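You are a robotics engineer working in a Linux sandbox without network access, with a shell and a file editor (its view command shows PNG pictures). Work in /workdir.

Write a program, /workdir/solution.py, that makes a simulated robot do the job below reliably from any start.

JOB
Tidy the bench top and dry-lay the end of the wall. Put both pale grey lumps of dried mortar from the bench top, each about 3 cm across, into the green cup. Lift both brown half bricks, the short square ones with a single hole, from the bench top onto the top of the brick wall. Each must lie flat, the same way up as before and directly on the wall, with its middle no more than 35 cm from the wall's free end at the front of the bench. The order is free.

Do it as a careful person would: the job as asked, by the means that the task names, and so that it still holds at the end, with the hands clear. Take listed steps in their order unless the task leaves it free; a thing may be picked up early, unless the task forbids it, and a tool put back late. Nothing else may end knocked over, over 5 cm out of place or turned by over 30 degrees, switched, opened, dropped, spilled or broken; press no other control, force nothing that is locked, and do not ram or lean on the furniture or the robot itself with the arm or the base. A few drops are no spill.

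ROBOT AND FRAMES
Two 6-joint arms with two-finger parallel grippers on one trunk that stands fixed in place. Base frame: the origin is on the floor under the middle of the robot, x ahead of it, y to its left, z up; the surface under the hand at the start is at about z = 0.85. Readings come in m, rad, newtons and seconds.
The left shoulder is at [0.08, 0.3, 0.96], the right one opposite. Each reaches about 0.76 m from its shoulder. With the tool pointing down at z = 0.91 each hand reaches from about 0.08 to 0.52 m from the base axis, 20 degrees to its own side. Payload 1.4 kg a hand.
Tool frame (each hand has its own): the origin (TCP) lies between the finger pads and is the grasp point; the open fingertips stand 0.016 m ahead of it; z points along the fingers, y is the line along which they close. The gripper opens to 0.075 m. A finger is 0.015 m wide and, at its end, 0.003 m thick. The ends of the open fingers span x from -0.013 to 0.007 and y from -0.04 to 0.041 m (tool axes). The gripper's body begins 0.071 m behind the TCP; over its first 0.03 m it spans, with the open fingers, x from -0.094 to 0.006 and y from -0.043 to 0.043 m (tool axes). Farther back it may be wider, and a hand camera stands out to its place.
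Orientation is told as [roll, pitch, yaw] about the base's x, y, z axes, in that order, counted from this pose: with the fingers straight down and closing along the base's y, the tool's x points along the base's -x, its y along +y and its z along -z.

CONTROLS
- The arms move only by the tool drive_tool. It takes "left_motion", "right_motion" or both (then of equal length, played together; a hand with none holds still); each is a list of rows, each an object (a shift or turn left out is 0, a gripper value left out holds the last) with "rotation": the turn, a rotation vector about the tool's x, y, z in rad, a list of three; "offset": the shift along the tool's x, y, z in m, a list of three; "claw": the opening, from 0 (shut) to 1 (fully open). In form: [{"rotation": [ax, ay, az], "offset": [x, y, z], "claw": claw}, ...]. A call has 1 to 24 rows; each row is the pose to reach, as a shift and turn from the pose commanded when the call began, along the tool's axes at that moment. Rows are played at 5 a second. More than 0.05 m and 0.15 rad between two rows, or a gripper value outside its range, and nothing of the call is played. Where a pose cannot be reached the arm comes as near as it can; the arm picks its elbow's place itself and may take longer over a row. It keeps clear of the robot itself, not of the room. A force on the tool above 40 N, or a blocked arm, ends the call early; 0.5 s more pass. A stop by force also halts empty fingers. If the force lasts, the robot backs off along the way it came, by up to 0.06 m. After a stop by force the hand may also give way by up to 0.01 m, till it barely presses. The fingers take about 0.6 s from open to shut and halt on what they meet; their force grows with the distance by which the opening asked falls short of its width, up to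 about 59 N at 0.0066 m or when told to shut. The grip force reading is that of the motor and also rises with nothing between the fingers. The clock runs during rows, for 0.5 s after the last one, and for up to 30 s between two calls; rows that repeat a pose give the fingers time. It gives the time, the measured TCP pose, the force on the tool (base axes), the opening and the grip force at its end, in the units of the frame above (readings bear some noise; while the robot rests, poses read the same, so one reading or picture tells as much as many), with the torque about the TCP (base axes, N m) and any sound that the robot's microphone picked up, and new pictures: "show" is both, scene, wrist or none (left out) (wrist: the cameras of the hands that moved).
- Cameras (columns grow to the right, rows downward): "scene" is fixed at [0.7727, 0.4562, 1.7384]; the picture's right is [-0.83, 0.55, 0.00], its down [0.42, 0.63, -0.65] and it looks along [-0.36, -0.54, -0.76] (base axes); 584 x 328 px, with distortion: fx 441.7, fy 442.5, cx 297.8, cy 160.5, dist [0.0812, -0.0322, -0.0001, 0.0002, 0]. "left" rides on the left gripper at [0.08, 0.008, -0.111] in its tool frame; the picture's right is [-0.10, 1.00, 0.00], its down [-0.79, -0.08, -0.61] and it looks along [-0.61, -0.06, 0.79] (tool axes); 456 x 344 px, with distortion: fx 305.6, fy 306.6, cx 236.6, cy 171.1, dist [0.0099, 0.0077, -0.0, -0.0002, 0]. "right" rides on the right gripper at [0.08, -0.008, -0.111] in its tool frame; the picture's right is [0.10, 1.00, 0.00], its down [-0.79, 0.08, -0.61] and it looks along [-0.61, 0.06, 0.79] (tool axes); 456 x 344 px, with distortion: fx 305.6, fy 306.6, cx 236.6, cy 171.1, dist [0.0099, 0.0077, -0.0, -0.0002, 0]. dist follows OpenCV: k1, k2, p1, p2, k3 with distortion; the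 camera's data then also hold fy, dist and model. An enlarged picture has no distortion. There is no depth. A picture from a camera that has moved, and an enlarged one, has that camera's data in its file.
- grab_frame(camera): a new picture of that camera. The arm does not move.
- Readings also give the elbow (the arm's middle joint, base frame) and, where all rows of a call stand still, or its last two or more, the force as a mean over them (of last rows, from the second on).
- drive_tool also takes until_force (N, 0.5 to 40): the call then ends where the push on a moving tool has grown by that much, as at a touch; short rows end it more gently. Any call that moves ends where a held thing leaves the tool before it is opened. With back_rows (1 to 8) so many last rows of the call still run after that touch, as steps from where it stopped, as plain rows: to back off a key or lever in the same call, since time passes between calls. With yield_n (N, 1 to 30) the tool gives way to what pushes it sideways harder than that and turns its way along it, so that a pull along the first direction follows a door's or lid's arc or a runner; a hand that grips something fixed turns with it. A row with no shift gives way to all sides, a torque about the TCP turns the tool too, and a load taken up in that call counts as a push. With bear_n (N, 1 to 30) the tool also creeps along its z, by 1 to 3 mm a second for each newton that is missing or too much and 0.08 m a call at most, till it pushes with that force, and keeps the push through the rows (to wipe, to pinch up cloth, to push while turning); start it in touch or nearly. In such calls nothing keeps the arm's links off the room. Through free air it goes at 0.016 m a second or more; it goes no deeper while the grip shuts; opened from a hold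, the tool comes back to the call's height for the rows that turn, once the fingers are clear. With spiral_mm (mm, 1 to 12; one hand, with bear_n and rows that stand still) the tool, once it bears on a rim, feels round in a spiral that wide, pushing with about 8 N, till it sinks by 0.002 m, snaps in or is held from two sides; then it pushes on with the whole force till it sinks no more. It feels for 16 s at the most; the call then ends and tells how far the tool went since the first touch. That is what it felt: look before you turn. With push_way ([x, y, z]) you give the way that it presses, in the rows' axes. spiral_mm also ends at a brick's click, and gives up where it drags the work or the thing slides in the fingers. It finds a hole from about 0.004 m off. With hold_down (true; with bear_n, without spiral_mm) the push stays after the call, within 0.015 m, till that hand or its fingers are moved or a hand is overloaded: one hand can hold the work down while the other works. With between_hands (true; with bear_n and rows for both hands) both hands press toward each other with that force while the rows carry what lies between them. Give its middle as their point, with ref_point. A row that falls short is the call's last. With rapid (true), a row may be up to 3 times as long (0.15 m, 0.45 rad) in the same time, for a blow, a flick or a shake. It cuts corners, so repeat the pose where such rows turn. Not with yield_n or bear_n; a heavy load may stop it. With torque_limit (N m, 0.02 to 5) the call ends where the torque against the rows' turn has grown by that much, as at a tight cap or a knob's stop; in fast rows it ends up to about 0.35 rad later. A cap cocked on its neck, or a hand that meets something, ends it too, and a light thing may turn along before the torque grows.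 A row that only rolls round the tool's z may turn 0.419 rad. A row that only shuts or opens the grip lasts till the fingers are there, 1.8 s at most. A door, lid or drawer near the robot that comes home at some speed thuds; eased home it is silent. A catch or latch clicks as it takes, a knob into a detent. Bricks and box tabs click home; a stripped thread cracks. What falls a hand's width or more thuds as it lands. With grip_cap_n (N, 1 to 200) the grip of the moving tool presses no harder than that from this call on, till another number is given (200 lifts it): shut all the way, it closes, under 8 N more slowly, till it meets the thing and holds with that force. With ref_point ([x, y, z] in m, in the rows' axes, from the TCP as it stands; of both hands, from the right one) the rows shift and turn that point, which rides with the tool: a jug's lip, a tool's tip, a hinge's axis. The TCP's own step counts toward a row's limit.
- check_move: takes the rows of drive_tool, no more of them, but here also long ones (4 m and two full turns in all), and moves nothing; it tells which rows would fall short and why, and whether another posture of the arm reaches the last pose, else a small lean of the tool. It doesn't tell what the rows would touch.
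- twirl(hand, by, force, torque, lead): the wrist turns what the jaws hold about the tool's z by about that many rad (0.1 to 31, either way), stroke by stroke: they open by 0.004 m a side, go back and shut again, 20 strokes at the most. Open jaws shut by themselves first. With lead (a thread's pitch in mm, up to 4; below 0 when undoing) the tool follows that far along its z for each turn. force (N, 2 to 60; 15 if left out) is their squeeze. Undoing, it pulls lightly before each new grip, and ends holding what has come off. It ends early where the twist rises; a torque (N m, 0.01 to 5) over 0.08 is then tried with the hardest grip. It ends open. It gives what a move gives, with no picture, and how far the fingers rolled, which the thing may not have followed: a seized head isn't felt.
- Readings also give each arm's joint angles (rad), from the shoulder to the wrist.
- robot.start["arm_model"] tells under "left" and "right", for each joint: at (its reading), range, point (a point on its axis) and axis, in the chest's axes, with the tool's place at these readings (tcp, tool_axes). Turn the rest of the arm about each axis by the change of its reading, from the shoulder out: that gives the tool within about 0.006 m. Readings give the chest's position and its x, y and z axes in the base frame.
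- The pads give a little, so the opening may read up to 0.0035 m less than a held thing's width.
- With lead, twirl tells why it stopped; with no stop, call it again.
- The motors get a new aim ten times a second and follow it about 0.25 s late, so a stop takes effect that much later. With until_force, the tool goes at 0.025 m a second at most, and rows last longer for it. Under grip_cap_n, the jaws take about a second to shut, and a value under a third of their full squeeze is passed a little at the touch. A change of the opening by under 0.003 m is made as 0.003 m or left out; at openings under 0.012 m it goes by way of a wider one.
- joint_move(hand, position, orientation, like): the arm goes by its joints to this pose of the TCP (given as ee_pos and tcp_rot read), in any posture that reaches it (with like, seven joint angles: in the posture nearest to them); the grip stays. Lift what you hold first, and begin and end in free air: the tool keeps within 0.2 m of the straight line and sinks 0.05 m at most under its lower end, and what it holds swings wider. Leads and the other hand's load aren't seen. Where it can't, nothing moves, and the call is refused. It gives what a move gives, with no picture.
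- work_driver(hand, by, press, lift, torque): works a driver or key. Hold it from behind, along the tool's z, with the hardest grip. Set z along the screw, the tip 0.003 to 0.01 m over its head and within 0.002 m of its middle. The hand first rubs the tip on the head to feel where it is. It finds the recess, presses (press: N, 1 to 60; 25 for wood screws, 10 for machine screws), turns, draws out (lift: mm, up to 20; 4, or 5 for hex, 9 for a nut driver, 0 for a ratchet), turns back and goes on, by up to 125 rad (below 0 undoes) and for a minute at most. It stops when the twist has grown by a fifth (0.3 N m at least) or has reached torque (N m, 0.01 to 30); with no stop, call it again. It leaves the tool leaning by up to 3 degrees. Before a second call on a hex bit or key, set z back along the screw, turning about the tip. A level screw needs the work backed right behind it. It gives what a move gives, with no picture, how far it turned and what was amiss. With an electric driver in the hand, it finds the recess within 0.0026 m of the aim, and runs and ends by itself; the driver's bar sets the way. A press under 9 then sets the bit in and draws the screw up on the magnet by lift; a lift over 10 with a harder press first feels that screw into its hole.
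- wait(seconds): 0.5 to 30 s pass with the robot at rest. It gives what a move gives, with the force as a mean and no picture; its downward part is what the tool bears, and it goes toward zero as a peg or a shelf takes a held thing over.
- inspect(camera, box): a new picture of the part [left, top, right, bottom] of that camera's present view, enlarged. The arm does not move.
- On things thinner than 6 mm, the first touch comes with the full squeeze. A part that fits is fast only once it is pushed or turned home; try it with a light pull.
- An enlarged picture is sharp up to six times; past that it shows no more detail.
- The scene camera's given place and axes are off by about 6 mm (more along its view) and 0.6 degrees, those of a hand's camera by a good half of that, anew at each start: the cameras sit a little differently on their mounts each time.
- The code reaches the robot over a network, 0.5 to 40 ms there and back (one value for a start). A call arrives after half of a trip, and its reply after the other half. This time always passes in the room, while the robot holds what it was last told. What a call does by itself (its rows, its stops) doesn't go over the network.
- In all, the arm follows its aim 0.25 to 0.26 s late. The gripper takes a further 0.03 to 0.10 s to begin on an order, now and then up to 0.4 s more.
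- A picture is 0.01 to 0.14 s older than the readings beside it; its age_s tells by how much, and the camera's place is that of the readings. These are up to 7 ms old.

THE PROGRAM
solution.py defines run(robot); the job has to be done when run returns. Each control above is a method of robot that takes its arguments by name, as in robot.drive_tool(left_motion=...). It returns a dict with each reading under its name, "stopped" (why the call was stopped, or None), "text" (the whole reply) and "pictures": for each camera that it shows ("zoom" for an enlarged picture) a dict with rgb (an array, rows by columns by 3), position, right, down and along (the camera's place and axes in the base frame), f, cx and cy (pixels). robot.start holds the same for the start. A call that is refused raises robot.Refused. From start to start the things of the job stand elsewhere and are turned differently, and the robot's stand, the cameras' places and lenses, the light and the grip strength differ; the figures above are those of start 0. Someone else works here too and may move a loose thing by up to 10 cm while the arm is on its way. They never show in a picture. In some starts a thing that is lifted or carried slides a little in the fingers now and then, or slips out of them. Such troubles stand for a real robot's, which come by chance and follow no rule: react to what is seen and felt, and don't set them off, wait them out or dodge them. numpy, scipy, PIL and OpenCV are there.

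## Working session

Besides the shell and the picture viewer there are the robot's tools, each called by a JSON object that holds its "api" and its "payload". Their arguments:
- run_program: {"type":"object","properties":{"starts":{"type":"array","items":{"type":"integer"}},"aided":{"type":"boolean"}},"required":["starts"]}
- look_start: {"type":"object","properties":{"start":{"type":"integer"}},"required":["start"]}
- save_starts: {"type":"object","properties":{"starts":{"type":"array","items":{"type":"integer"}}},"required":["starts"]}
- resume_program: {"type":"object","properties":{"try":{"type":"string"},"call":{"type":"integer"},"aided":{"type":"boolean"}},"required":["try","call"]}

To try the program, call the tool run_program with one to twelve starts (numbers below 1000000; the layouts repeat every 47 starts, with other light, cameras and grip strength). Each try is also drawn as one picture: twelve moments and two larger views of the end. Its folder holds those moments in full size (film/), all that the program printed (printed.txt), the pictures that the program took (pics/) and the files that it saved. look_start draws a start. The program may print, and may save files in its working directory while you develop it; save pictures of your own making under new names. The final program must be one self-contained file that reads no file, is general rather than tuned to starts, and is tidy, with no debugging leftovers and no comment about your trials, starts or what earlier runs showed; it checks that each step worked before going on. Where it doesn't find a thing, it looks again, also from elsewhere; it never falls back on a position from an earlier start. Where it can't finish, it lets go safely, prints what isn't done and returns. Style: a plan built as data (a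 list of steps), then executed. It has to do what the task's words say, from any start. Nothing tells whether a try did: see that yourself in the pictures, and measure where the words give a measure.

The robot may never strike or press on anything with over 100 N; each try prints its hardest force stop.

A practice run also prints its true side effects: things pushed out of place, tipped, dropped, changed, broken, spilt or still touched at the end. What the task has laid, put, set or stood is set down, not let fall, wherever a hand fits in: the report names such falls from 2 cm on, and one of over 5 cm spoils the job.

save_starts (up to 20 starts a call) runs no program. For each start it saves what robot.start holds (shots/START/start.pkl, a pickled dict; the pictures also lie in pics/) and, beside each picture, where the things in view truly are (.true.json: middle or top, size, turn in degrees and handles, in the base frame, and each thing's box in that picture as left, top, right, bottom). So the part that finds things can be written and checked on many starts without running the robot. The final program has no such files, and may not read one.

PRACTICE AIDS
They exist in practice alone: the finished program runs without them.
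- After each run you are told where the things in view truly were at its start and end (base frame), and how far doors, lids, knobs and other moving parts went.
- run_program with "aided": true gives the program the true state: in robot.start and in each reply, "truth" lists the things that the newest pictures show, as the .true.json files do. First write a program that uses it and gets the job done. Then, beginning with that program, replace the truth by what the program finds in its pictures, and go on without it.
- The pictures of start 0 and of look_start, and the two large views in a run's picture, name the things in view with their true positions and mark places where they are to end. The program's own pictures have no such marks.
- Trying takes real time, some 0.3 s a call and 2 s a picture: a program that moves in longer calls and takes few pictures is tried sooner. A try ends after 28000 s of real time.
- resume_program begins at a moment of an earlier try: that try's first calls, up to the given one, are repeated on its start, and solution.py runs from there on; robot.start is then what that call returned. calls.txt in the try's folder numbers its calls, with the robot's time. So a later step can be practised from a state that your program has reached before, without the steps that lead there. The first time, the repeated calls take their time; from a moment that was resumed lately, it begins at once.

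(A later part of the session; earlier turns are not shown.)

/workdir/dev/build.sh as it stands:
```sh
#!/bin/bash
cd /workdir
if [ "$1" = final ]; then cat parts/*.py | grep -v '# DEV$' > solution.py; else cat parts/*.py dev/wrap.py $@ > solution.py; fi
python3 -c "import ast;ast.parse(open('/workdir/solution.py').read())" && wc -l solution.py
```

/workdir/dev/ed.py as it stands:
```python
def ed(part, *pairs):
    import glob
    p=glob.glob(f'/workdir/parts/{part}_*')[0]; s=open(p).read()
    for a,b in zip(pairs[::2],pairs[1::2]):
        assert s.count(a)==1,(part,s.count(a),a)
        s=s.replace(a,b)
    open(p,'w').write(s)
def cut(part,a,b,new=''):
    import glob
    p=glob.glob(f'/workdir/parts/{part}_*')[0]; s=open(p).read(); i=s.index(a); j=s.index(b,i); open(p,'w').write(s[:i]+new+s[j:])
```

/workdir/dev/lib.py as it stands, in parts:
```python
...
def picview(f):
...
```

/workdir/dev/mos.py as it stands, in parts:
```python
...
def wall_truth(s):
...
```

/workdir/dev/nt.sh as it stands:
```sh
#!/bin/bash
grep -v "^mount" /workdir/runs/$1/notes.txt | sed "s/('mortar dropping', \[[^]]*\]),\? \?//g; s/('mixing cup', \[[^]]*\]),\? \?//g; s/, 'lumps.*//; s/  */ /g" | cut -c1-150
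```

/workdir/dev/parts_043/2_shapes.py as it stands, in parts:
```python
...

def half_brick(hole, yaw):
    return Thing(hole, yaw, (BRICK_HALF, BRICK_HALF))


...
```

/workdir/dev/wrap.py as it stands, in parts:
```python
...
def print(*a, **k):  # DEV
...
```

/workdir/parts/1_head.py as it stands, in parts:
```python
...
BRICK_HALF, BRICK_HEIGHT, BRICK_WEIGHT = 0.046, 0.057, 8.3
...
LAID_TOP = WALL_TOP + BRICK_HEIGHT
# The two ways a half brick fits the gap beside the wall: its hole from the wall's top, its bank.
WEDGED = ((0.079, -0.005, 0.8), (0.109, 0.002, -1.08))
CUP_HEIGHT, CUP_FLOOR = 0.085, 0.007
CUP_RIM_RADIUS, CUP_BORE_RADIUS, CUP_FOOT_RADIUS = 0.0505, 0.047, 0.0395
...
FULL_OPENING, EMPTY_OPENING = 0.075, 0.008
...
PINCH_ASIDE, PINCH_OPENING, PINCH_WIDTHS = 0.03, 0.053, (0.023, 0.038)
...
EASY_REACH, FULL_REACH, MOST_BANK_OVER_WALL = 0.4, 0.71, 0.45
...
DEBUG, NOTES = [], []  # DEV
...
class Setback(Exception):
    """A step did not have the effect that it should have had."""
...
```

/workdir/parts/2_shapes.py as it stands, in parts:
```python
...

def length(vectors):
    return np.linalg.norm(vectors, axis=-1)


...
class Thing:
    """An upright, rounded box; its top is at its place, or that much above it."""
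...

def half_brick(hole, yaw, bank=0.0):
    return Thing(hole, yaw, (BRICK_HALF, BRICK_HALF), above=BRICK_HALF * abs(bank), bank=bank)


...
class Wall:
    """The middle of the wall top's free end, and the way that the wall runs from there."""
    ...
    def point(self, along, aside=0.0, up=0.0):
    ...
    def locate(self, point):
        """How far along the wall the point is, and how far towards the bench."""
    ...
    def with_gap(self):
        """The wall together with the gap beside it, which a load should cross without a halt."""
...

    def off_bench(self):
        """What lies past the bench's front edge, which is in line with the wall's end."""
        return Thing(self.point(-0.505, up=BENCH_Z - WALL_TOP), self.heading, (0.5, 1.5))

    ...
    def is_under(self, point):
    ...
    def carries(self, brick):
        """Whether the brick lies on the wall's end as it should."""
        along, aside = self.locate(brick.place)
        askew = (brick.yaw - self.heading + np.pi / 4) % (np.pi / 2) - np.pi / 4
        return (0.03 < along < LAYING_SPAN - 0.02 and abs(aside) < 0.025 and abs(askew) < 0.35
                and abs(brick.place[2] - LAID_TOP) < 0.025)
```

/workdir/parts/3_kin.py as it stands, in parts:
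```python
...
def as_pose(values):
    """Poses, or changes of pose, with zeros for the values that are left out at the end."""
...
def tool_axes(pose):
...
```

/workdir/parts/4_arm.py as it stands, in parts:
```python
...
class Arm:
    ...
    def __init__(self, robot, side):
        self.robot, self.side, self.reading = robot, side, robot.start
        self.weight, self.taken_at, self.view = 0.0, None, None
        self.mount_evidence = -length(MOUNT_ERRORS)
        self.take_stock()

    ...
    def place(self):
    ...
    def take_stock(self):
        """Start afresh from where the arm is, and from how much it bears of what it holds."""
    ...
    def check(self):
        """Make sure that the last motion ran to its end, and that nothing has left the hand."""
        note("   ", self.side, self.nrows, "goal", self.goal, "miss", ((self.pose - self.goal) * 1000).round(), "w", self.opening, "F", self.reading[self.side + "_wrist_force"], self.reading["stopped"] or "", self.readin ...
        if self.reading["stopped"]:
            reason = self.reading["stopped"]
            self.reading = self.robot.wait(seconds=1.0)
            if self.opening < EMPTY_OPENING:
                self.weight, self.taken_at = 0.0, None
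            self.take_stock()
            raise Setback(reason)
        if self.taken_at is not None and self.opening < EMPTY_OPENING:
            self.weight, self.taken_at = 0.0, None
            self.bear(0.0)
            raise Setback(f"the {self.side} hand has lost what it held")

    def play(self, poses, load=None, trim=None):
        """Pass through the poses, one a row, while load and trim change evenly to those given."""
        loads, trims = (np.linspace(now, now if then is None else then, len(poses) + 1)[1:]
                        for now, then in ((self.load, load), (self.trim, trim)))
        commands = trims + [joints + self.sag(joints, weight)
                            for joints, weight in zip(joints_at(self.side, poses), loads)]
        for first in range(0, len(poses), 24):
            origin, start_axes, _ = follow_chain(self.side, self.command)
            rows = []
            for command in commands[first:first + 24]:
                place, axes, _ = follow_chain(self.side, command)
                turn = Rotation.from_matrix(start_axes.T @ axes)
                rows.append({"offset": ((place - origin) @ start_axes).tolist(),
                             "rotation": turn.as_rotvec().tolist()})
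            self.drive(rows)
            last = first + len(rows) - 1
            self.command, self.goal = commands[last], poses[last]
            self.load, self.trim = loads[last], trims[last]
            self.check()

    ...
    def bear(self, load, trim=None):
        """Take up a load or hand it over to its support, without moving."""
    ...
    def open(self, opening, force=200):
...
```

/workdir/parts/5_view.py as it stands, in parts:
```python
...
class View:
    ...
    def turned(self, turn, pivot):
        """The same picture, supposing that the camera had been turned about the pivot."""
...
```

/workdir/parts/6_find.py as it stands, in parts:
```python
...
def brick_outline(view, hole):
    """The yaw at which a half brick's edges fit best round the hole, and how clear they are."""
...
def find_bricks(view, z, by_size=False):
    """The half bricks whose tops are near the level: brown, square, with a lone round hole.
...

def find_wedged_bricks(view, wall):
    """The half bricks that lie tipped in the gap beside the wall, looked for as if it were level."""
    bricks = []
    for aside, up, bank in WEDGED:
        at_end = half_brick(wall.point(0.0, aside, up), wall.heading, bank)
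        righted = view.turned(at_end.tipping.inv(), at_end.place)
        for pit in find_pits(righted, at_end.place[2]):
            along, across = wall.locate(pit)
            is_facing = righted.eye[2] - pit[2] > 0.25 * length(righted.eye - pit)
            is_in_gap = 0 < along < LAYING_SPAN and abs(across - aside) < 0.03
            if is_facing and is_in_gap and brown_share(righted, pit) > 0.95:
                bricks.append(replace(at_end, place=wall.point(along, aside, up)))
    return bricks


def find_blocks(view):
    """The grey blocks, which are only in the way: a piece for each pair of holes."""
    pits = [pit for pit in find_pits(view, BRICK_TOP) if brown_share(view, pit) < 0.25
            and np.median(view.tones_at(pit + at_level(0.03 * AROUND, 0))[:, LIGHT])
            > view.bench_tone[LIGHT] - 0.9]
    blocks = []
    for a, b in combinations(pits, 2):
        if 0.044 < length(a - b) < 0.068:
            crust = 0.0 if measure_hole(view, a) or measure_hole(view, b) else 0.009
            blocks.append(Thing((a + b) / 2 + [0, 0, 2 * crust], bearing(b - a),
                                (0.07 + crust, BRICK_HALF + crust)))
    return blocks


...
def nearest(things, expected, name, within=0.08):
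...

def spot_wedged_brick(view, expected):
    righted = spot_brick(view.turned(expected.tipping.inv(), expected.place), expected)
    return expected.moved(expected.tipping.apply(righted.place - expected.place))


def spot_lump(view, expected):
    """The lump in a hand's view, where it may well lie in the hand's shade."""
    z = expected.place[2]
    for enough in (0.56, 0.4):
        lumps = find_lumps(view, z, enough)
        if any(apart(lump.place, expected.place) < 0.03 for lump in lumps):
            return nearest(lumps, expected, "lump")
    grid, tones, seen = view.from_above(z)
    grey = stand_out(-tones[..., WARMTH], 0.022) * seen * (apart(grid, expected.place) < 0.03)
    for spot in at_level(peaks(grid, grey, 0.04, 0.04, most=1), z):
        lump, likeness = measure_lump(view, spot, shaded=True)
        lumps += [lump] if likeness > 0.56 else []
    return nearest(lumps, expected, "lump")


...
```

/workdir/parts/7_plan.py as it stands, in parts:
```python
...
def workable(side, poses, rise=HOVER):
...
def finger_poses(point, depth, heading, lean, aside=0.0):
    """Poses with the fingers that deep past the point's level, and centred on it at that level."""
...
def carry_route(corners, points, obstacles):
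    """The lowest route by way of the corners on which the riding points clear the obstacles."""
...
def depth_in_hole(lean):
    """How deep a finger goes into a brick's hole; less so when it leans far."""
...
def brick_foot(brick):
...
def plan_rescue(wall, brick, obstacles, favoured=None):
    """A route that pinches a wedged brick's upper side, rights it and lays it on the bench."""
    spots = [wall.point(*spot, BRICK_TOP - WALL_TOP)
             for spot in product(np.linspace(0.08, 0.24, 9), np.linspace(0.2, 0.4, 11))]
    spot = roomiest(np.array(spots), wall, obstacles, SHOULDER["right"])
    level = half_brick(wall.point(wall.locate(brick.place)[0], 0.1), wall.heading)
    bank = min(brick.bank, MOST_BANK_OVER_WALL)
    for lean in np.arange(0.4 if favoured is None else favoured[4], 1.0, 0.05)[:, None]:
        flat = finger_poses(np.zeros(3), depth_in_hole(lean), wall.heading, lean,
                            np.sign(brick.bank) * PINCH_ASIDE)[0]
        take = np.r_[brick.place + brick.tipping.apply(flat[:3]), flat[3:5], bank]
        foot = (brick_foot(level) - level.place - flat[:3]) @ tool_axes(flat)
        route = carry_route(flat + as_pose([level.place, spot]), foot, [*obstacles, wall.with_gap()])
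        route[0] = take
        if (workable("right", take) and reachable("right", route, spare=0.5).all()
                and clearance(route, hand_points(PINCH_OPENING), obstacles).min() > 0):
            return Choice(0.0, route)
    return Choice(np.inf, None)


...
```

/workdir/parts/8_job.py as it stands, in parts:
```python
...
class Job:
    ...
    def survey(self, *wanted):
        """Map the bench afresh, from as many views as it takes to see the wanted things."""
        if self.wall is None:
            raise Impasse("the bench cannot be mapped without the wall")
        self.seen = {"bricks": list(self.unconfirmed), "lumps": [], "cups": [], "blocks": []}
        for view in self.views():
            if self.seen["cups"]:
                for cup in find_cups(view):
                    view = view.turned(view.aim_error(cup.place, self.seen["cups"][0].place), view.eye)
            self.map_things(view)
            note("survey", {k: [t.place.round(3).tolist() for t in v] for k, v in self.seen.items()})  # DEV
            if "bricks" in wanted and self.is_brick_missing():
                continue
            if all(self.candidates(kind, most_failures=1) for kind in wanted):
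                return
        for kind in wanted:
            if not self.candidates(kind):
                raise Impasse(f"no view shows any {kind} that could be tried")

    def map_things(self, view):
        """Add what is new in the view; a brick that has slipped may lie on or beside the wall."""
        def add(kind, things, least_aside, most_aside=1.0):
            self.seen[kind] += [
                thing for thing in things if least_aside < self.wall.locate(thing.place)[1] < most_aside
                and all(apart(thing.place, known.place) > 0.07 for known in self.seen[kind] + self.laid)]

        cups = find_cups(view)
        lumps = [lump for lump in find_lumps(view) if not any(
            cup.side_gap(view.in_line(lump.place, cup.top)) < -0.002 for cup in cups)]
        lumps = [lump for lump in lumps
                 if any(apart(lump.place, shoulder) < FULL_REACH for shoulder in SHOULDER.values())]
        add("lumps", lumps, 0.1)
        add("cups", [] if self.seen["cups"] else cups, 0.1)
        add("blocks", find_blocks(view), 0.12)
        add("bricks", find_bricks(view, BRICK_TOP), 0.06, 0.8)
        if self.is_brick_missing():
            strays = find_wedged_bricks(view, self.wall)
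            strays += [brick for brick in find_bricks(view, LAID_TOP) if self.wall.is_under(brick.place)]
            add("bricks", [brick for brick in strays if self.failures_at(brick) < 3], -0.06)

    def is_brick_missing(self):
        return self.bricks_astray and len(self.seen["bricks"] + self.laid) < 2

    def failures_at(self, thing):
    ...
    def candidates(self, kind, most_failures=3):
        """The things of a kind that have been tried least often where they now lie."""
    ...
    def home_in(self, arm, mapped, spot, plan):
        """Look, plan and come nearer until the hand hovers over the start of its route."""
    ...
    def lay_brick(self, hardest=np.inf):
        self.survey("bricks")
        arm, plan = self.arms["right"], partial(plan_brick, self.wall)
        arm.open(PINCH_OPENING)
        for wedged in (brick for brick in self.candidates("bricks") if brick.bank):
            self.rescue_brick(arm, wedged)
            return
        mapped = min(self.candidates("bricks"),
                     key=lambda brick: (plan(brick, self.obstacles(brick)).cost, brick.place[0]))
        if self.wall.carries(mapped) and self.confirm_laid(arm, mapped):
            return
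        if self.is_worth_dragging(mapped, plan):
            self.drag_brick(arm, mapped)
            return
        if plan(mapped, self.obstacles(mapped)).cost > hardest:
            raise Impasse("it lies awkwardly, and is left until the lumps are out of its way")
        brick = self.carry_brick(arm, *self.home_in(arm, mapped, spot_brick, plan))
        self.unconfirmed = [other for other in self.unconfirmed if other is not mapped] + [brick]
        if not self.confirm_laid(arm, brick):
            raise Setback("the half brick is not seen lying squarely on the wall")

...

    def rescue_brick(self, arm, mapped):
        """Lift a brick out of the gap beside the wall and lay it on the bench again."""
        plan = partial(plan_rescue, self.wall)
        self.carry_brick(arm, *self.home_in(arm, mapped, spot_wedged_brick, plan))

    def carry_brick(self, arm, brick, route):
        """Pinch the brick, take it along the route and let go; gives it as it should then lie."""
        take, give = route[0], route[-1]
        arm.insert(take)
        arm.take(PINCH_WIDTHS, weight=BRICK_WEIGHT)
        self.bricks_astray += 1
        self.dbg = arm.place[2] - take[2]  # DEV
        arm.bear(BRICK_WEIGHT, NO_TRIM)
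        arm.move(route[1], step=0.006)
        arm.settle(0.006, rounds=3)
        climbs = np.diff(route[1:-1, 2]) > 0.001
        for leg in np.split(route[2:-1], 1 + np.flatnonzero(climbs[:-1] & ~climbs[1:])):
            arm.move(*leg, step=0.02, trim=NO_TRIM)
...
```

{"api": "run_program", "payload": {"starts": [166,169,170,195,198,200,204,212], "aided": true}}

```text
start 166: the program ran to its end; ended at 574 s after 372 calls; force stops 0; side effects: half brick was dropped, not set down; picture: runs/050_start166/film.png
truly, at the start (base frame, m): mortar dropping middle [0.487, -0.068, 0.86], turned 22.0 degrees; mixing cup middle [0.552, 0.325, 0.893], turned -92.0 degrees; mortar dropping middle [0.576, 0.106, 0.858], turned -108.0 degrees; half brick middle [0.655, -0.196, 0.878], turned -53.0 degrees; brick wall top top [0.65, -0.391, 0.894], turned -90.0 degrees; half brick middle [0.603, -0.041, 0.878], turned -107.0 degrees; mortared block middle [0.739, 0.335, 0.887], turned -88.0 degrees; concrete block middle [0.739, 0.08, 0.878], turned -87.0 degrees; face brick middle [0.739, 0.59, 0.878], turned -94.0 degrees
truly, at the end (base frame, m): mortar dropping middle [0.487, -0.068, 0.86], turned 22.0 degrees; mixing cup middle [0.552, 0.325, 0.893], turned -92.0 degrees; mortar dropping middle [0.576, 0.106, 0.858], turned -108.0 degrees; half brick middle [0.602, -0.286, 0.873], turned -81.0 degrees; half brick middle [0.631, -0.388, 0.922], turned -87.0 degrees
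lay one: the hand's camera does not show the half brick
drop at 0.113 along 0.141
lay one: dropped
lay one: the hand's camera does not show the half brick
lay one: it lies awkwardly, and is left until the lumps are out of its way
lay the other: it lies awkwardly, and is left until the lumps are out of its way
lay one: the looks at it do not agree
lay one: the hand's camera does not show the half brick
lay one: the looks at it do not agree
lay one: the hand's camera does not show the half brick
lay the other: no view shows any bricks that could be tried
laid 1

start 169: the program ran to its end; ended at 609 s after 382 calls; force stops 0; side effects: half brick was dropped, not set down; picture: runs/050_start169/film.png
truly, at the start (base frame, m): mortar dropping middle [0.416, -0.064, 0.86], turned -120.0 degrees; mixing cup middle [0.554, 0.268, 0.893], turned -176.0 degrees; mortar dropping middle [0.507, 0.171, 0.858], turned -178.0 degrees; half brick middle [0.497, -0.187, 0.878], turned -166.0 degrees; brick wall top top [0.55, -0.391, 0.894], turned -90.0 degrees; half brick middle [0.511, -0.059, 0.878], turned 81.0 degrees; mortared block middle [0.715, 0.304, 0.887], turned -88.0 degrees; concrete block middle [0.715, 0.049, 0.878], turned -87.0 degrees; face brick middle [0.715, 0.559, 0.878], turned -94.0 degrees
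truly, at the end (base frame, m): mortar dropping middle [0.416, -0.064, 0.86], turned -120.0 degrees; mixing cup middle [0.554, 0.268, 0.893], turned -176.0 degrees; mortar dropping middle [0.507, 0.171, 0.858], turned -178.0 degrees; half brick middle [0.538, -0.39, 0.922], turned -177.0 degrees; half brick middle [0.433, -0.28, 0.877], turned -17.0 degrees
drop at 0.107 along 0.054
lay the other: dropped
lay the other: the hand's camera does not show the half brick x9
lay the other: no view shows any bricks that could be tried
laid 1

start 170: the program ran to its end; ended at 210 s after 142 calls; force stops 0; side effects: none; picture: runs/050_start170/film.png
truly, at the start (base frame, m): mortar dropping middle [0.464, 0.141, 0.86], turned -177.0 degrees; mixing cup middle [0.397, 0.244, 0.893], turned -21.0 degrees; mortar dropping middle [0.519, 0.07, 0.858], turned 167.0 degrees; half brick middle [0.528, -0.155, 0.878], turned -171.0 degrees; brick wall top top [0.5, -0.391, 0.894], turned -90.0 degrees; half brick middle [0.396, -0.073, 0.878], turned -15.0 degrees; mortared block middle [0.631, 0.335, 0.887], turned -88.0 degrees; concrete block middle [0.631, 0.08, 0.878], turned -87.0 degrees; face brick middle [0.631, 0.59, 0.878], turned -94.0 degrees; jointing iron middle [0.741, 0.657, 0.864], turned 88.0 degrees; brick trowel middle [0.842, 0.116, 0.883], turned -22.0 degrees
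truly, at the end (base frame, m): mortar dropping middle [0.464, 0.141, 0.86], turned -177.0 degrees; mixing cup middle [0.397, 0.244, 0.893], turned -21.0 degrees; mortar dropping middle [0.519, 0.07, 0.858], turned 167.0 degrees; half brick middle [0.369, -0.392, 0.922], turned 179.0 degrees; brick wall top top [0.5, -0.391, 0.894], turned -90.0 degrees; half brick middle [0.489, -0.394, 0.922], turned -91.0 degrees
drop at 0.055 along 0.184
lay one: dropped
laid 2

start 195: the program ran to its end; ended at 304 s after 187 calls; force stops 0; side effects: half brick on the floor; half brick was dropped, not set down; picture: runs/050_start195/film.png
truly, at the start (base frame, m): mortar dropping middle [0.537, 0.117, 0.86], turned 122.0 degrees; mixing cup middle [0.533, 0.293, 0.893], turned -12.0 degrees; mortar dropping middle [0.651, 0.146, 0.858], turned -70.0 degrees; half brick middle [0.611, -0.158, 0.878], turned 13.0 degrees; brick wall top top [0.65, -0.391, 0.894], turned -90.0 degrees; half brick middle [0.538, 0.015, 0.878], turned 34.0 degrees; mortared block middle [0.734, 0.335, 0.887], turned -88.0 degrees; concrete block middle [0.734, 0.08, 0.878], turned -87.0 degrees; face brick middle [0.734, 0.59, 0.878], turned -94.0 degrees
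truly, at the end (base frame, m): mortar dropping middle [0.537, 0.117, 0.86], turned 122.0 degrees; mixing cup middle [0.533, 0.293, 0.893], turned -12.0 degrees; mortar dropping middle [0.651, 0.146, 0.858], turned -70.0 degrees; half brick middle [0.636, -0.39, 0.922], turned -1.0 degrees
drop at 0.124 along 0.157
lay one: dropped
lay the other: no view shows any bricks that could be tried x2
laid 1

start 198: the program ran to its end; ended at 221 s after 148 calls; force stops 0; side effects: none; picture: runs/050_start198/film.png
truly, at the start (base frame, m): mortar dropping middle [0.412, -0.026, 0.86], turned 149.0 degrees; mixing cup middle [0.424, 0.192, 0.893], turned 2.0 degrees; mortar dropping middle [0.46, -0.032, 0.858], turned -91.0 degrees; half brick middle [0.433, -0.297, 0.878], turned 5.0 degrees; brick wall top top [0.5, -0.491, 0.894], turned -90.0 degrees; half brick middle [0.44, -0.14, 0.878], turned 4.0 degrees; mortared block middle [0.665, 0.197, 0.887], turned -88.0 degrees; face brick middle [0.665, 0.452, 0.878], turned -94.0 degrees; concrete block middle [0.665, -0.058, 0.878], turned -87.0 degrees
truly, at the end (base frame, m): mortar dropping middle [0.412, -0.026, 0.86], turned 149.0 degrees; mixing cup middle [0.424, 0.192, 0.893], turned 2.0 degrees; mortar dropping middle [0.46, -0.032, 0.858], turned -91.0 degrees; half brick middle [0.484, -0.488, 0.922], turned -2.0 degrees; half brick middle [0.366, -0.489, 0.922], turned -2.0 degrees
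drop at 0.052 along 0.162
lay one: dropped
lay the other: it is no longer where it was mapped
laid 2

start 200: the program ran to its end; ended at 486 s after 307 calls; force stops 0; side effects: half brick tipped; half brick was dropped, not set down; picture: runs/050_start200/film.png
truly, at the start (base frame, m): mortar dropping middle [0.434, -0.104, 0.86], turned -129.0 degrees; mixing cup middle [0.414, 0.105, 0.893], turned -177.0 degrees; mortar dropping middle [0.553, 0.006, 0.858], turned 2.0 degrees; half brick middle [0.525, -0.239, 0.878], turned 107.0 degrees; brick wall top top [0.55, -0.441, 0.894], turned -90.0 degrees; half brick middle [0.575, -0.091, 0.878], turned 106.0 degrees; mortared block middle [0.715, 0.246, 0.887], turned -88.0 degrees; face brick middle [0.715, 0.501, 0.878], turned -94.0 degrees; concrete block middle [0.715, -0.009, 0.878], turned -87.0 degrees
truly, at the end (base frame, m): mortar dropping middle [0.434, -0.104, 0.86], turned -129.0 degrees; mixing cup middle [0.414, 0.105, 0.893], turned -177.0 degrees; mortar dropping middle [0.553, 0.006, 0.858], turned 2.0 degrees; half brick middle [0.471, -0.358, 0.883], turned 90.0 degrees; half brick middle [0.537, -0.452, 0.922], turned 93.0 degrees
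drop at 0.092 along 0.169
lay one: dropped
lay the other: the hand's camera does not show the half brick
lay the other: there is no room or reach for the hand
lay the other: the hand's camera does not show the half brick
lay the other: there is no room or reach for the hand
lay the other: the hand's camera does not show the half brick x2
lay the other: no view shows any bricks that could be tried x2
laid 1

start 204: the program ran to its end; ended at 217 s after 147 calls; force stops 0; side effects: none; picture: runs/050_start204/film.png
truly, at the start (base frame, m): mortar dropping middle [0.366, -0.07, 0.86], turned -169.0 degrees; mixing cup middle [0.38, 0.142, 0.893], turned -99.0 degrees; mortar dropping middle [0.507, 0.128, 0.858], turned -131.0 degrees; half brick middle [0.378, -0.178, 0.878], turned 148.0 degrees; brick wall top top [0.5, -0.441, 0.894], turned -90.0 degrees; half brick middle [0.455, -0.044, 0.878], turned -88.0 degrees; mortared block middle [0.607, 0.285, 0.887], turned -88.0 degrees; face brick middle [0.607, 0.54, 0.878], turned -94.0 degrees; concrete block middle [0.607, 0.03, 0.878], turned -87.0 degrees
truly, at the end (base frame, m): mortar dropping middle [0.366, -0.07, 0.86], turned -169.0 degrees; mixing cup middle [0.38, 0.142, 0.893], turned -99.0 degrees; mortar dropping middle [0.507, 0.128, 0.858], turned -131.0 degrees; half brick middle [0.488, -0.447, 0.922], turned 90.0 degrees; half brick middle [0.371, -0.446, 0.922], turned -90.0 degrees
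drop at 0.058 along 0.055
lay the other: dropped
laid 2

start 212: the program ran to its end; ended at 287 s after 207 calls; force stops 0; side effects: half brick tipped; half brick was dropped, not set down; picture: runs/050_start212/film.png
truly, at the start (base frame, m): mortar dropping middle [0.543, 0.129, 0.86], turned -94.0 degrees; mixing cup middle [0.567, 0.261, 0.893], turned -3.0 degrees; mortar dropping middle [0.483, 0.179, 0.858], turned -10.0 degrees; half brick middle [0.57, -0.227, 0.878], turned -161.0 degrees; brick wall top top [0.65, -0.391, 0.894], turned -90.0 degrees; half brick middle [0.586, 0.003, 0.878], turned 121.0 degrees; mortared block middle [0.73, 0.335, 0.887], turned -88.0 degrees; concrete block middle [0.73, 0.08, 0.878], turned -87.0 degrees; face brick middle [0.73, 0.59, 0.878], turned -94.0 degrees
truly, at the end (base frame, m): mortar dropping middle [0.543, 0.129, 0.86], turned -94.0 degrees; mixing cup middle [0.567, 0.261, 0.893], turned -3.0 degrees; mortar dropping middle [0.483, 0.179, 0.858], turned -10.0 degrees; half brick middle [0.595, -0.291, 0.869], turned -180.0 degrees; brick wall top top [0.65, -0.391, 0.894], turned -90.0 degrees; half brick middle [0.509, -0.388, 0.922], turned 92.0 degrees
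drop at 0.105 along 0.136
lay one: dropped
lay one: the hand's camera does not show the half brick
lay one: it lies awkwardly, and is left until the lumps are out of its way
lay the other: it lies awkwardly, and is left until the lumps are out of its way
lay the other: the hand's camera does not show the half brick x7
laid 1
```

```bash
cd /workdir/dev && cat fails.py; for s in 166 169 200 212; do echo "== $s"; ./nt.sh 050_start$s | sed -n '/dropped/,$p' | grep "survey\|!!!!\|spotted" | uniq | cut -c1-90 | head -16; done
```

```text
from lib import *
import re
ims=[]
for d in sorted(sum([glob.glob(f'/workdir/runs/{r}*') for r in sys.argv[1:]],[])):
    if not os.path.exists(d+'/notes.txt'): continue
    N=open(d+'/notes.txt').read().split('\n')
    P=[p for p in sorted(glob.glob(d+'/pics/*.png'),key=lambda p:int(p.split('/')[-1].split('_')[0])) if re.search('(left|right).png',p) and '/000_' not in p]
    k=-1
    for i,l in enumerate(N):
        if l.startswith('look'): k+=1; j=i
        if l.startswith('!!!!!') and 'does not show' in l:
            im=cv2.imread(P[k]); cv2.putText(im,P[k].split('runs/')[1],(3,15),0,.5,(0,255,255),1); ims.append(im); print(P[k],N[j-1][:70],l[-20:])
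while len(ims)%4: ims.append(0*ims[0])
cv2.imwrite('m.png',np.vstack([np.hstack(ims[i:i+4]) for i in range(0,len(ims),4)])[::1,::1] if len(ims)<9 else cv2.resize(np.vstack([np.hstack(ims[i:i+4]) for i in range(0,len(ims),4)]),None,fx=.75,fy=.75,interpolation=cv2.INTER_AREA))
== 166
!!!!! dropped
survey {'bricks': [[0.593, -0.043, 0.907]]
survey {'bricks': [[0.593, -0.043, 0.907], [0.606, -0.279, 0.896]]
!!!!! the hand's camera does not show the half brick
survey {'bricks': [[0.593, -0.043, 0.907]]
survey {'bricks': [[0.593, -0.043, 0.907], [0.604, -0.279, 0.896]]
!!!!! it lies awkwardly, and is left until the lumps are out of its way
survey {'bricks': [[0.593, -0.043, 0.907]]
survey {'bricks': [[0.593, -0.043, 0.907], [0.604, -0.279, 0.896]]
!!!!! it lies awkwardly, and is left until the lumps are out of its way
survey {'bricks': [[0.593, -0.043, 0.907]]
survey {'bricks': [[0.593, -0.043, 0.907], [0.604, -0.279, 0.896]]
spotted [ 0.6008 -0.0442 0.9011] 1.2566 mapped [ 0.5928 -0.0428 0.907 ]
spotted [ 0.6017 -0.0438 0.9019] 1.2566 mapped [ 0.5928 -0.0428 0.907 ]
spotted [ 0.5996 -0.0412 0.9027] 1.2741 mapped [ 0.5928 -0.0428 0.907 ]
spotted [ 0.6021 -0.0433 0.9024] 1.2566 mapped [ 0.5928 -0.0428 0.907 ]
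== 169
!!!!! dropped
survey {'bricks': [[0.432, -0.282, 0.896]]
!!!!! the hand's camera does not show the half brick
survey {'bricks': [[0.432, -0.282, 0.896]]
!!!!! the hand's camera does not show the half brick
survey {'bricks': [[0.432, -0.282, 0.896]]
!!!!! the hand's camera does not show the half brick
survey {'bricks': []
survey {'bricks': [[0.434, -0.312, 0.889]]
!!!!! the hand's camera does not show the half brick
survey {'bricks': []
survey {'bricks': [[0.434, -0.312, 0.889]]
!!!!! the hand's camera does not show the half brick
survey {'bricks': []
survey {'bricks': [[0.434, -0.312, 0.889]]
spotted [ 0.4406 -0.289 0.8936] -0.0093 mapped [ 0.4337 -0.312 0.889 ]
== 200
!!!!! dropped
survey {'bricks': [[0.574, -0.098, 0.907]]
spotted [ 0.58 -0.0899 0.9108] 0.2443 mapped [ 0.5739 -0.0977 0.907 ]
spotted [ 0.5744 -0.0835 0.9132] 0.2269 mapped [ 0.5739 -0.0977 0.907 ]
spotted [ 0.573 -0.083 0.9131] 0.2269 mapped [ 0.5739 -0.0977 0.907 ]
survey {'bricks': [[0.518, -0.374, 0.889], [0.464, -0.343, 0.896]]
!!!!! the hand's camera does not show the half brick
survey {'bricks': [[0.518, -0.374, 0.889], [0.464, -0.343, 0.896]]
spotted [ 0.4707 -0.3404 0.9006] -0.005 mapped [ 0.464 -0.3433 0.896 ]
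!!!!! there is no room or reach for the hand
survey {'bricks': [[0.518, -0.374, 0.889], [0.464, -0.343, 0.896]]
!!!!! the hand's camera does not show the half brick
survey {'bricks': [[0.518, -0.374, 0.889], [0.464, -0.343, 0.896]]
spotted [ 0.4725 -0.3389 0.8991] -0.005 mapped [ 0.464 -0.3433 0.896 ]
!!!!! there is no room or reach for the hand
survey {'bricks': [[0.518, -0.374, 0.889], [0.464, -0.343, 0.896]]
== 212
!!!!! dropped
survey {'bricks': [[0.582, 0.004, 0.907], [0.65, -0.28, 0.896]]
!!!!! the hand's camera does not show the half brick
survey {'bricks': [[0.582, 0.004, 0.907], [0.652, -0.28, 0.896]]
!!!!! it lies awkwardly, and is left until the lumps are out of its way
survey {'bricks': [[0.582, 0.004, 0.907], [0.65, -0.28, 0.896]]
!!!!! it lies awkwardly, and is left until the lumps are out of its way
survey {'bricks': [[0.582, 0.004, 0.907], [0.65, -0.28, 0.896]]
spotted [0.5842 0.0027 0.9009] 0.5236 mapped [0.5817 0.004 0.907 ]
spotted [0.5859 0.0022 0.9029] 0.5236 mapped [0.5817 0.004 0.907 ]
spotted [0.5862 0.0016 0.904 ] 0.5061 mapped [0.5817 0.004 0.907 ]
survey {'bricks': [[0.65, -0.28, 0.896]]
!!!!! the hand's camera does not show the half brick
survey {'bricks': [[0.652, -0.28, 0.896]]
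!!!!! the hand's camera does not show the half brick
survey {'bricks': [[0.654, -0.28, 0.896]]
```

```bash
cd /workdir/dev && python3 - <<'E'
from ed import *
cut(1,'# The two ways a half brick','CUP_HEIGHT, CUP_FLOOR')
cut(6,'def find_wedged_bricks','def find_blocks')
cut(6,'def spot_wedged_brick','def spot_lump','''def spot_tipped_brick(view, expected):
    """A half brick in the gap beside the wall, at the bank at which its top looks most square."""
    scores = {}
    for bank, rise in product(np.linspace(-1.2, 1.05, 16), (-0.008, 0.008)):
        tipping = replace(expected, bank=bank).tipping
        righted = view.turned(tipping.inv(), expected.place)
        for brick in find_bricks(righted, expected.place[2] + rise, by_size=True):
            hole = expected.place + tipping.apply(brick.place - expected.place)
            clarity = brick_outline(righted, brick.place)[1]
            if length((hole - expected.place) * [1, 2, 2]) < 0.1:
                tipped = replace(expected, place=hole, yaw=least_turn(brick.yaw), bank=bank)
                scores[tipped] = clarity * (1.25 if bank == expected.bank else 1)
    DEBUG.append(scores)  # DEV
    return nearest(sorted(scores, key=scores.get)[-1:], expected, "tipped half brick", within=0.1)


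''')
ed(2,'''def half_brick(hole, yaw, bank=0.0):
    return Thing(hole, yaw, (BRICK_HALF, BRICK_HALF), above=BRICK_HALF * abs(bank), bank=bank)''','''def half_brick(hole, yaw):
    return Thing(hole, yaw, (BRICK_HALF, BRICK_HALF))''',
'''def length(vectors):''','''def least_turn(angle):
    """The smallest turn that sets a square the same way as that angle does."""
    return (angle + np.pi / 4) % (np.pi / 2) - np.pi / 4


def length(vectors):''','''(brick.yaw - self.heading + np.pi / 4) % (np.pi / 2) - np.pi / 4''','''least_turn(brick.yaw - self.heading)''',
'''    def off_bench(self):''','''    def brick_in_gap(self, point):
        """A half brick as it roughly lies once it has fallen into that gap, abreast of the point."""
        return replace(half_brick(self.point(self.locate(point)[0], 0.1), self.heading), above=0.04)

    def off_bench(self):''')
ed(4,'''        self.weight, self.taken_at, self.view = 0.0, None, None''','''        self.weight, self.taken_at, self.lost_at, self.view = 0.0, None, None, None''')
cut(4,'''        if self.reading["stopped"]:''','''    def play(''','''        reason = self.reading["stopped"]
        if reason:
            self.reading = self.robot.wait(seconds=1.0)
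        is_lost = self.taken_at is not None and self.opening < EMPTY_OPENING
        if is_lost:
            self.weight, self.taken_at, self.lost_at = 0.0, None, self.place
        if reason:
            self.take_stock()
            raise Setback(reason)
        if is_lost:
            self.bear(0.0)
            raise Setback(f"the {self.side} hand has lost what it held")

''')
cut(7,'''    level = half_brick(wall.point(wall.locate''','''        if (workable("right", take)''','''    level = replace(wall.brick_in_gap(brick.place), yaw=brick.yaw)
    for lean in np.arange(0.4 if favoured is None else favoured[4], 1.0, 0.05)[:, None]:
        flat = finger_poses(np.zeros(3), depth_in_hole(lean), brick.yaw, lean,
                            np.copysign(PINCH_ASIDE, brick.bank))[0]
        foot = (brick_foot(level) - level.place - flat[:3]) @ tool_axes(flat)
        route = carry_route(flat + as_pose([level.place, spot]), foot, [*obstacles, wall.with_gap()])
        route[0] = take = np.r_[brick.place + brick.tipping.apply(flat[:3]), flat[3:5],
                                min(brick.bank, MOST_BANK_OVER_WALL)]
''')
cut(8,'''            strays = find_wedged''','''    def is_brick_missing''','''            add("bricks", find_bricks(view, LAID_TOP), -0.06, 0.06)

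''')
ed(8,'''            if "bricks" in wanted and self.is_brick_missing():
                continue
''','',
'''may lie on or beside the wall''','''may lie on the wall''',
'''        self.survey("bricks")
        arm, plan = self.arms["right"], partial(plan_brick, self.wall)
        arm.open(PINCH_OPENING)
        for wedged in (brick for brick in self.candidates("bricks") if brick.bank):
            self.rescue_brick(arm, wedged)
            return
''','''        arm, plan = self.arms["right"], partial(plan_brick, self.wall)
        arm.open(PINCH_OPENING)
        if arm.lost_at is not None and self.wall.locate(arm.lost_at)[1] < 0.2:
            self.rescue_brick(arm)
        self.survey("bricks")
''')
cut(8,'''    def rescue_brick''','''    def carry_brick''','''    def rescue_brick(self, arm):
        """If a brick that slipped by the wall is not on the bench, fetch it out of the gap there."""
        self.survey()
        on_bench = [brick for brick in self.seen["bricks"] if not self.wall.is_under(brick.place)]
        fallen, plan = self.wall.brick_in_gap(arm.lost_at), partial(plan_rescue, self.wall)
        if len(on_bench + self.laid) < 2 and self.failures_at(fallen) < 4:
            self.carry_brick(arm, *self.home_in(arm, fallen, spot_tipped_brick, plan))
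            arm.lost_at = None

''')
E
cat > wd3.py <<'E'
from mos import *
from multiprocessing import Pool
import time
def f(a):
    p,s,x=a
    wall=Wall(wall_truth(s),0.); v=picview(p); e=wall.brick_in_gap(np.array([x,0,0]))
    d=v.eye-e.place
    if length(d)>.27 or abs(d[1])>.16 or d[0]>0: return None
    t=time.time()
    try: b=spot_tipped_brick(v,e)
    except Setback: return p[-31:-10],d[1].round(3),None
    S=DEBUG[-1]; best={}
    for k,c in S.items(): best[round(float(k.bank),2)]=max(round(float(c),2),best.get(round(float(k.bank),2),0))
    return p[-31:-10],d[1].round(3),b.place,round(b.yaw,2),sorted(best.items(),key=lambda i:-i[1])[:4],round(time.time()-t)
A=[(p,int(r[-3:]),x) for r,x,n0 in (('050_start166',.602,90),('050_start169',.433,100),('050_start200',.471,120),('050_start212',.595,60),('045_start168',.466,70),('046_start200',.516,130),('050_start170',.5,50)) for p in sorted(glob.glob(f'../runs/{r}/pics/*_right.png')) if int(p.split('/')[-1][:3])>n0]
with Pool(8) as P:
    for r in P.map(f,A,1):
        if r: print(*r)
E
python3 wd3.py | sed 's/  */ /g; s/_start//; s/pics.//' | cut -c1-130
```

```text
050166/128 0.113 None
050166/130 0.123 None
050166/133 0.124 None
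050166/137 0.126 None
050166/140 0.124 None
050166/159 0.088 [ 0.587 -0.288 0.904] 0.42 [(0.15, 0.53), (0.3, 0.48), (0.0, 0.21)] 11
050166/178 0.112 None
050166/180 0.124 None
050166/184 0.124 None
050166/187 0.125 None
050166/190 0.124 None
050166/238 -0.031 [ 0.59 -0.292 0.903] 0.4 [(0.15, 0.47), (0.3, 0.33), (0.0, 0.28)] 10
050166/283 0.092 None
050166/378 -0.052 None
050169/107 0.064 [ 0.43 -0.289 0.901] -0.38 [(0.45, 0.63), (0.3, 0.49), (0.15, 0.29), (0.0, 0.25)] 10
050169/141 0.001 None
050169/155 -0.009 [ 0.429 -0.289 0.901] -0.38 [(0.45, 0.38), (0.3, 0.37), (0.6, 0.3), (0.15, 0.27)] 10
050169/182 -0.047 [ 0.437 -0.295 0.903] -0.37 [(0.45, 0.53), (0.3, 0.51), (0.6, 0.37), (0.15, 0.35)] 7
050169/209 -0.015 [ 0.439 -0.293 0.902] -0.38 [(0.45, 0.4), (0.3, 0.36), (0.6, 0.34), (0.15, 0.25)] 10
050169/241 -0.0 None
050169/254 -0.087 [ 0.438 -0.292 0.902] -0.4 [(0.3, 0.63), (0.45, 0.55), (0.6, 0.54), (0.15, 0.42)] 9
050169/256 -0.03 [ 0.431 -0.291 0.905] -0.37 [(0.3, 0.42), (0.45, 0.42), (0.6, 0.27)] 8
050169/288 -0.0 None
050169/301 0.023 [ 0.43 -0.289 0.901] -0.38 [(0.45, 0.57), (0.3, 0.52), (0.15, 0.29), (0.0, 0.27)] 9
050169/332 -0.0 None
050169/345 0.063 [ 0.431 -0.288 0.9 ] -0.38 [(0.45, 0.57), (0.3, 0.4), (0.15, 0.26), (0.6, 0.22)] 10
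050169/375 0.0 None
050169/388 -0.01 [ 0.43 -0.288 0.899] -0.35 [(0.45, 0.32), (0.3, 0.3), (0.6, 0.26), (0.0, 0.25)] 10
050169/419 -0.001 None
050200/139 -0.071 None
050200/149 -0.04 None
050200/159 0.034 [ 0.47 -0.339 0.897] -0.07 [(-1.2, 0.43), (-1.05, 0.35)] 8
050200/169 0.001 None
050200/179 0.071 [ 0.471 -0.337 0.897] -0.07 [(-1.2, 0.6), (-1.05, 0.49), (-0.9, 0.3)] 8
050200/211 0.05 None
050200/225 -0.092 None
050200/257 0.049 None
050200/270 -0.005 None
050200/301 0.049 None
050200/340 0.049 None
050212/124 0.024 [ 0.585 -0.313 0.89 ] 0.02 [(0.75, 0.3)] 10
050212/134 0.095 None
050212/182 -0.042 None
045168/074 -0.004 None
045168/084 0.15 None
045168/116 -0.053 None
045168/126 -0.005 None
045168/136 0.034 [ 0.459 -0.282 0.898] -0.03 [(-1.2, 0.28)] 7
045168/139 0.083 [ 0.462 -0.28 0.894] -0.03 [(-1.2, 0.76), (-1.05, 0.58)] 9
045168/141 0.088 [ 0.46 -0.281 0.895] -0.03 [(-1.2, 0.77), (-1.05, 0.64)] 8
046200/143 -0.015 [ 0.516 -0.369 0.888] -0.02 [(0.75, 0.45), (0.6, 0.38), (0.9, 0.29)] 7
046200/173 0.031 None
046200/222 -0.068 [ 0.516 -0.368 0.887] -0.02 [(0.9, 0.39), (0.6, 0.2)] 8
050170/061 0.02 [ 0.496 -0.283 0.896] -0.02 [(-1.2, 0.35), (-1.05, 0.18)] 10
050170/065 0.087 [ 0.487 -0.275 0.903] -0.02 [(-1.2, 0.67), (-1.05, 0.51)] 7
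050170/067 0.094 [ 0.488 -0.275 0.903] 0.0 [(-1.2, 0.55), (-1.05, 0.48)] 7
050170/106 0.095 None
050170/108 0.102 None
050170/131 -0.06 None
```

```bash
cd /workdir/dev && python3 - <<'E'
from ed import *
ed(8,'''self.wall.locate(arm.lost_at)[1] < 0.2''','''0.05 < self.wall.locate(arm.lost_at)[1] < 0.2''',
'''plan))
            arm.lost_at = None''','''plan))
        arm.lost_at = None''')
E
./build.sh dev/exp_drop.py
```

```text
1590 solution.py
```

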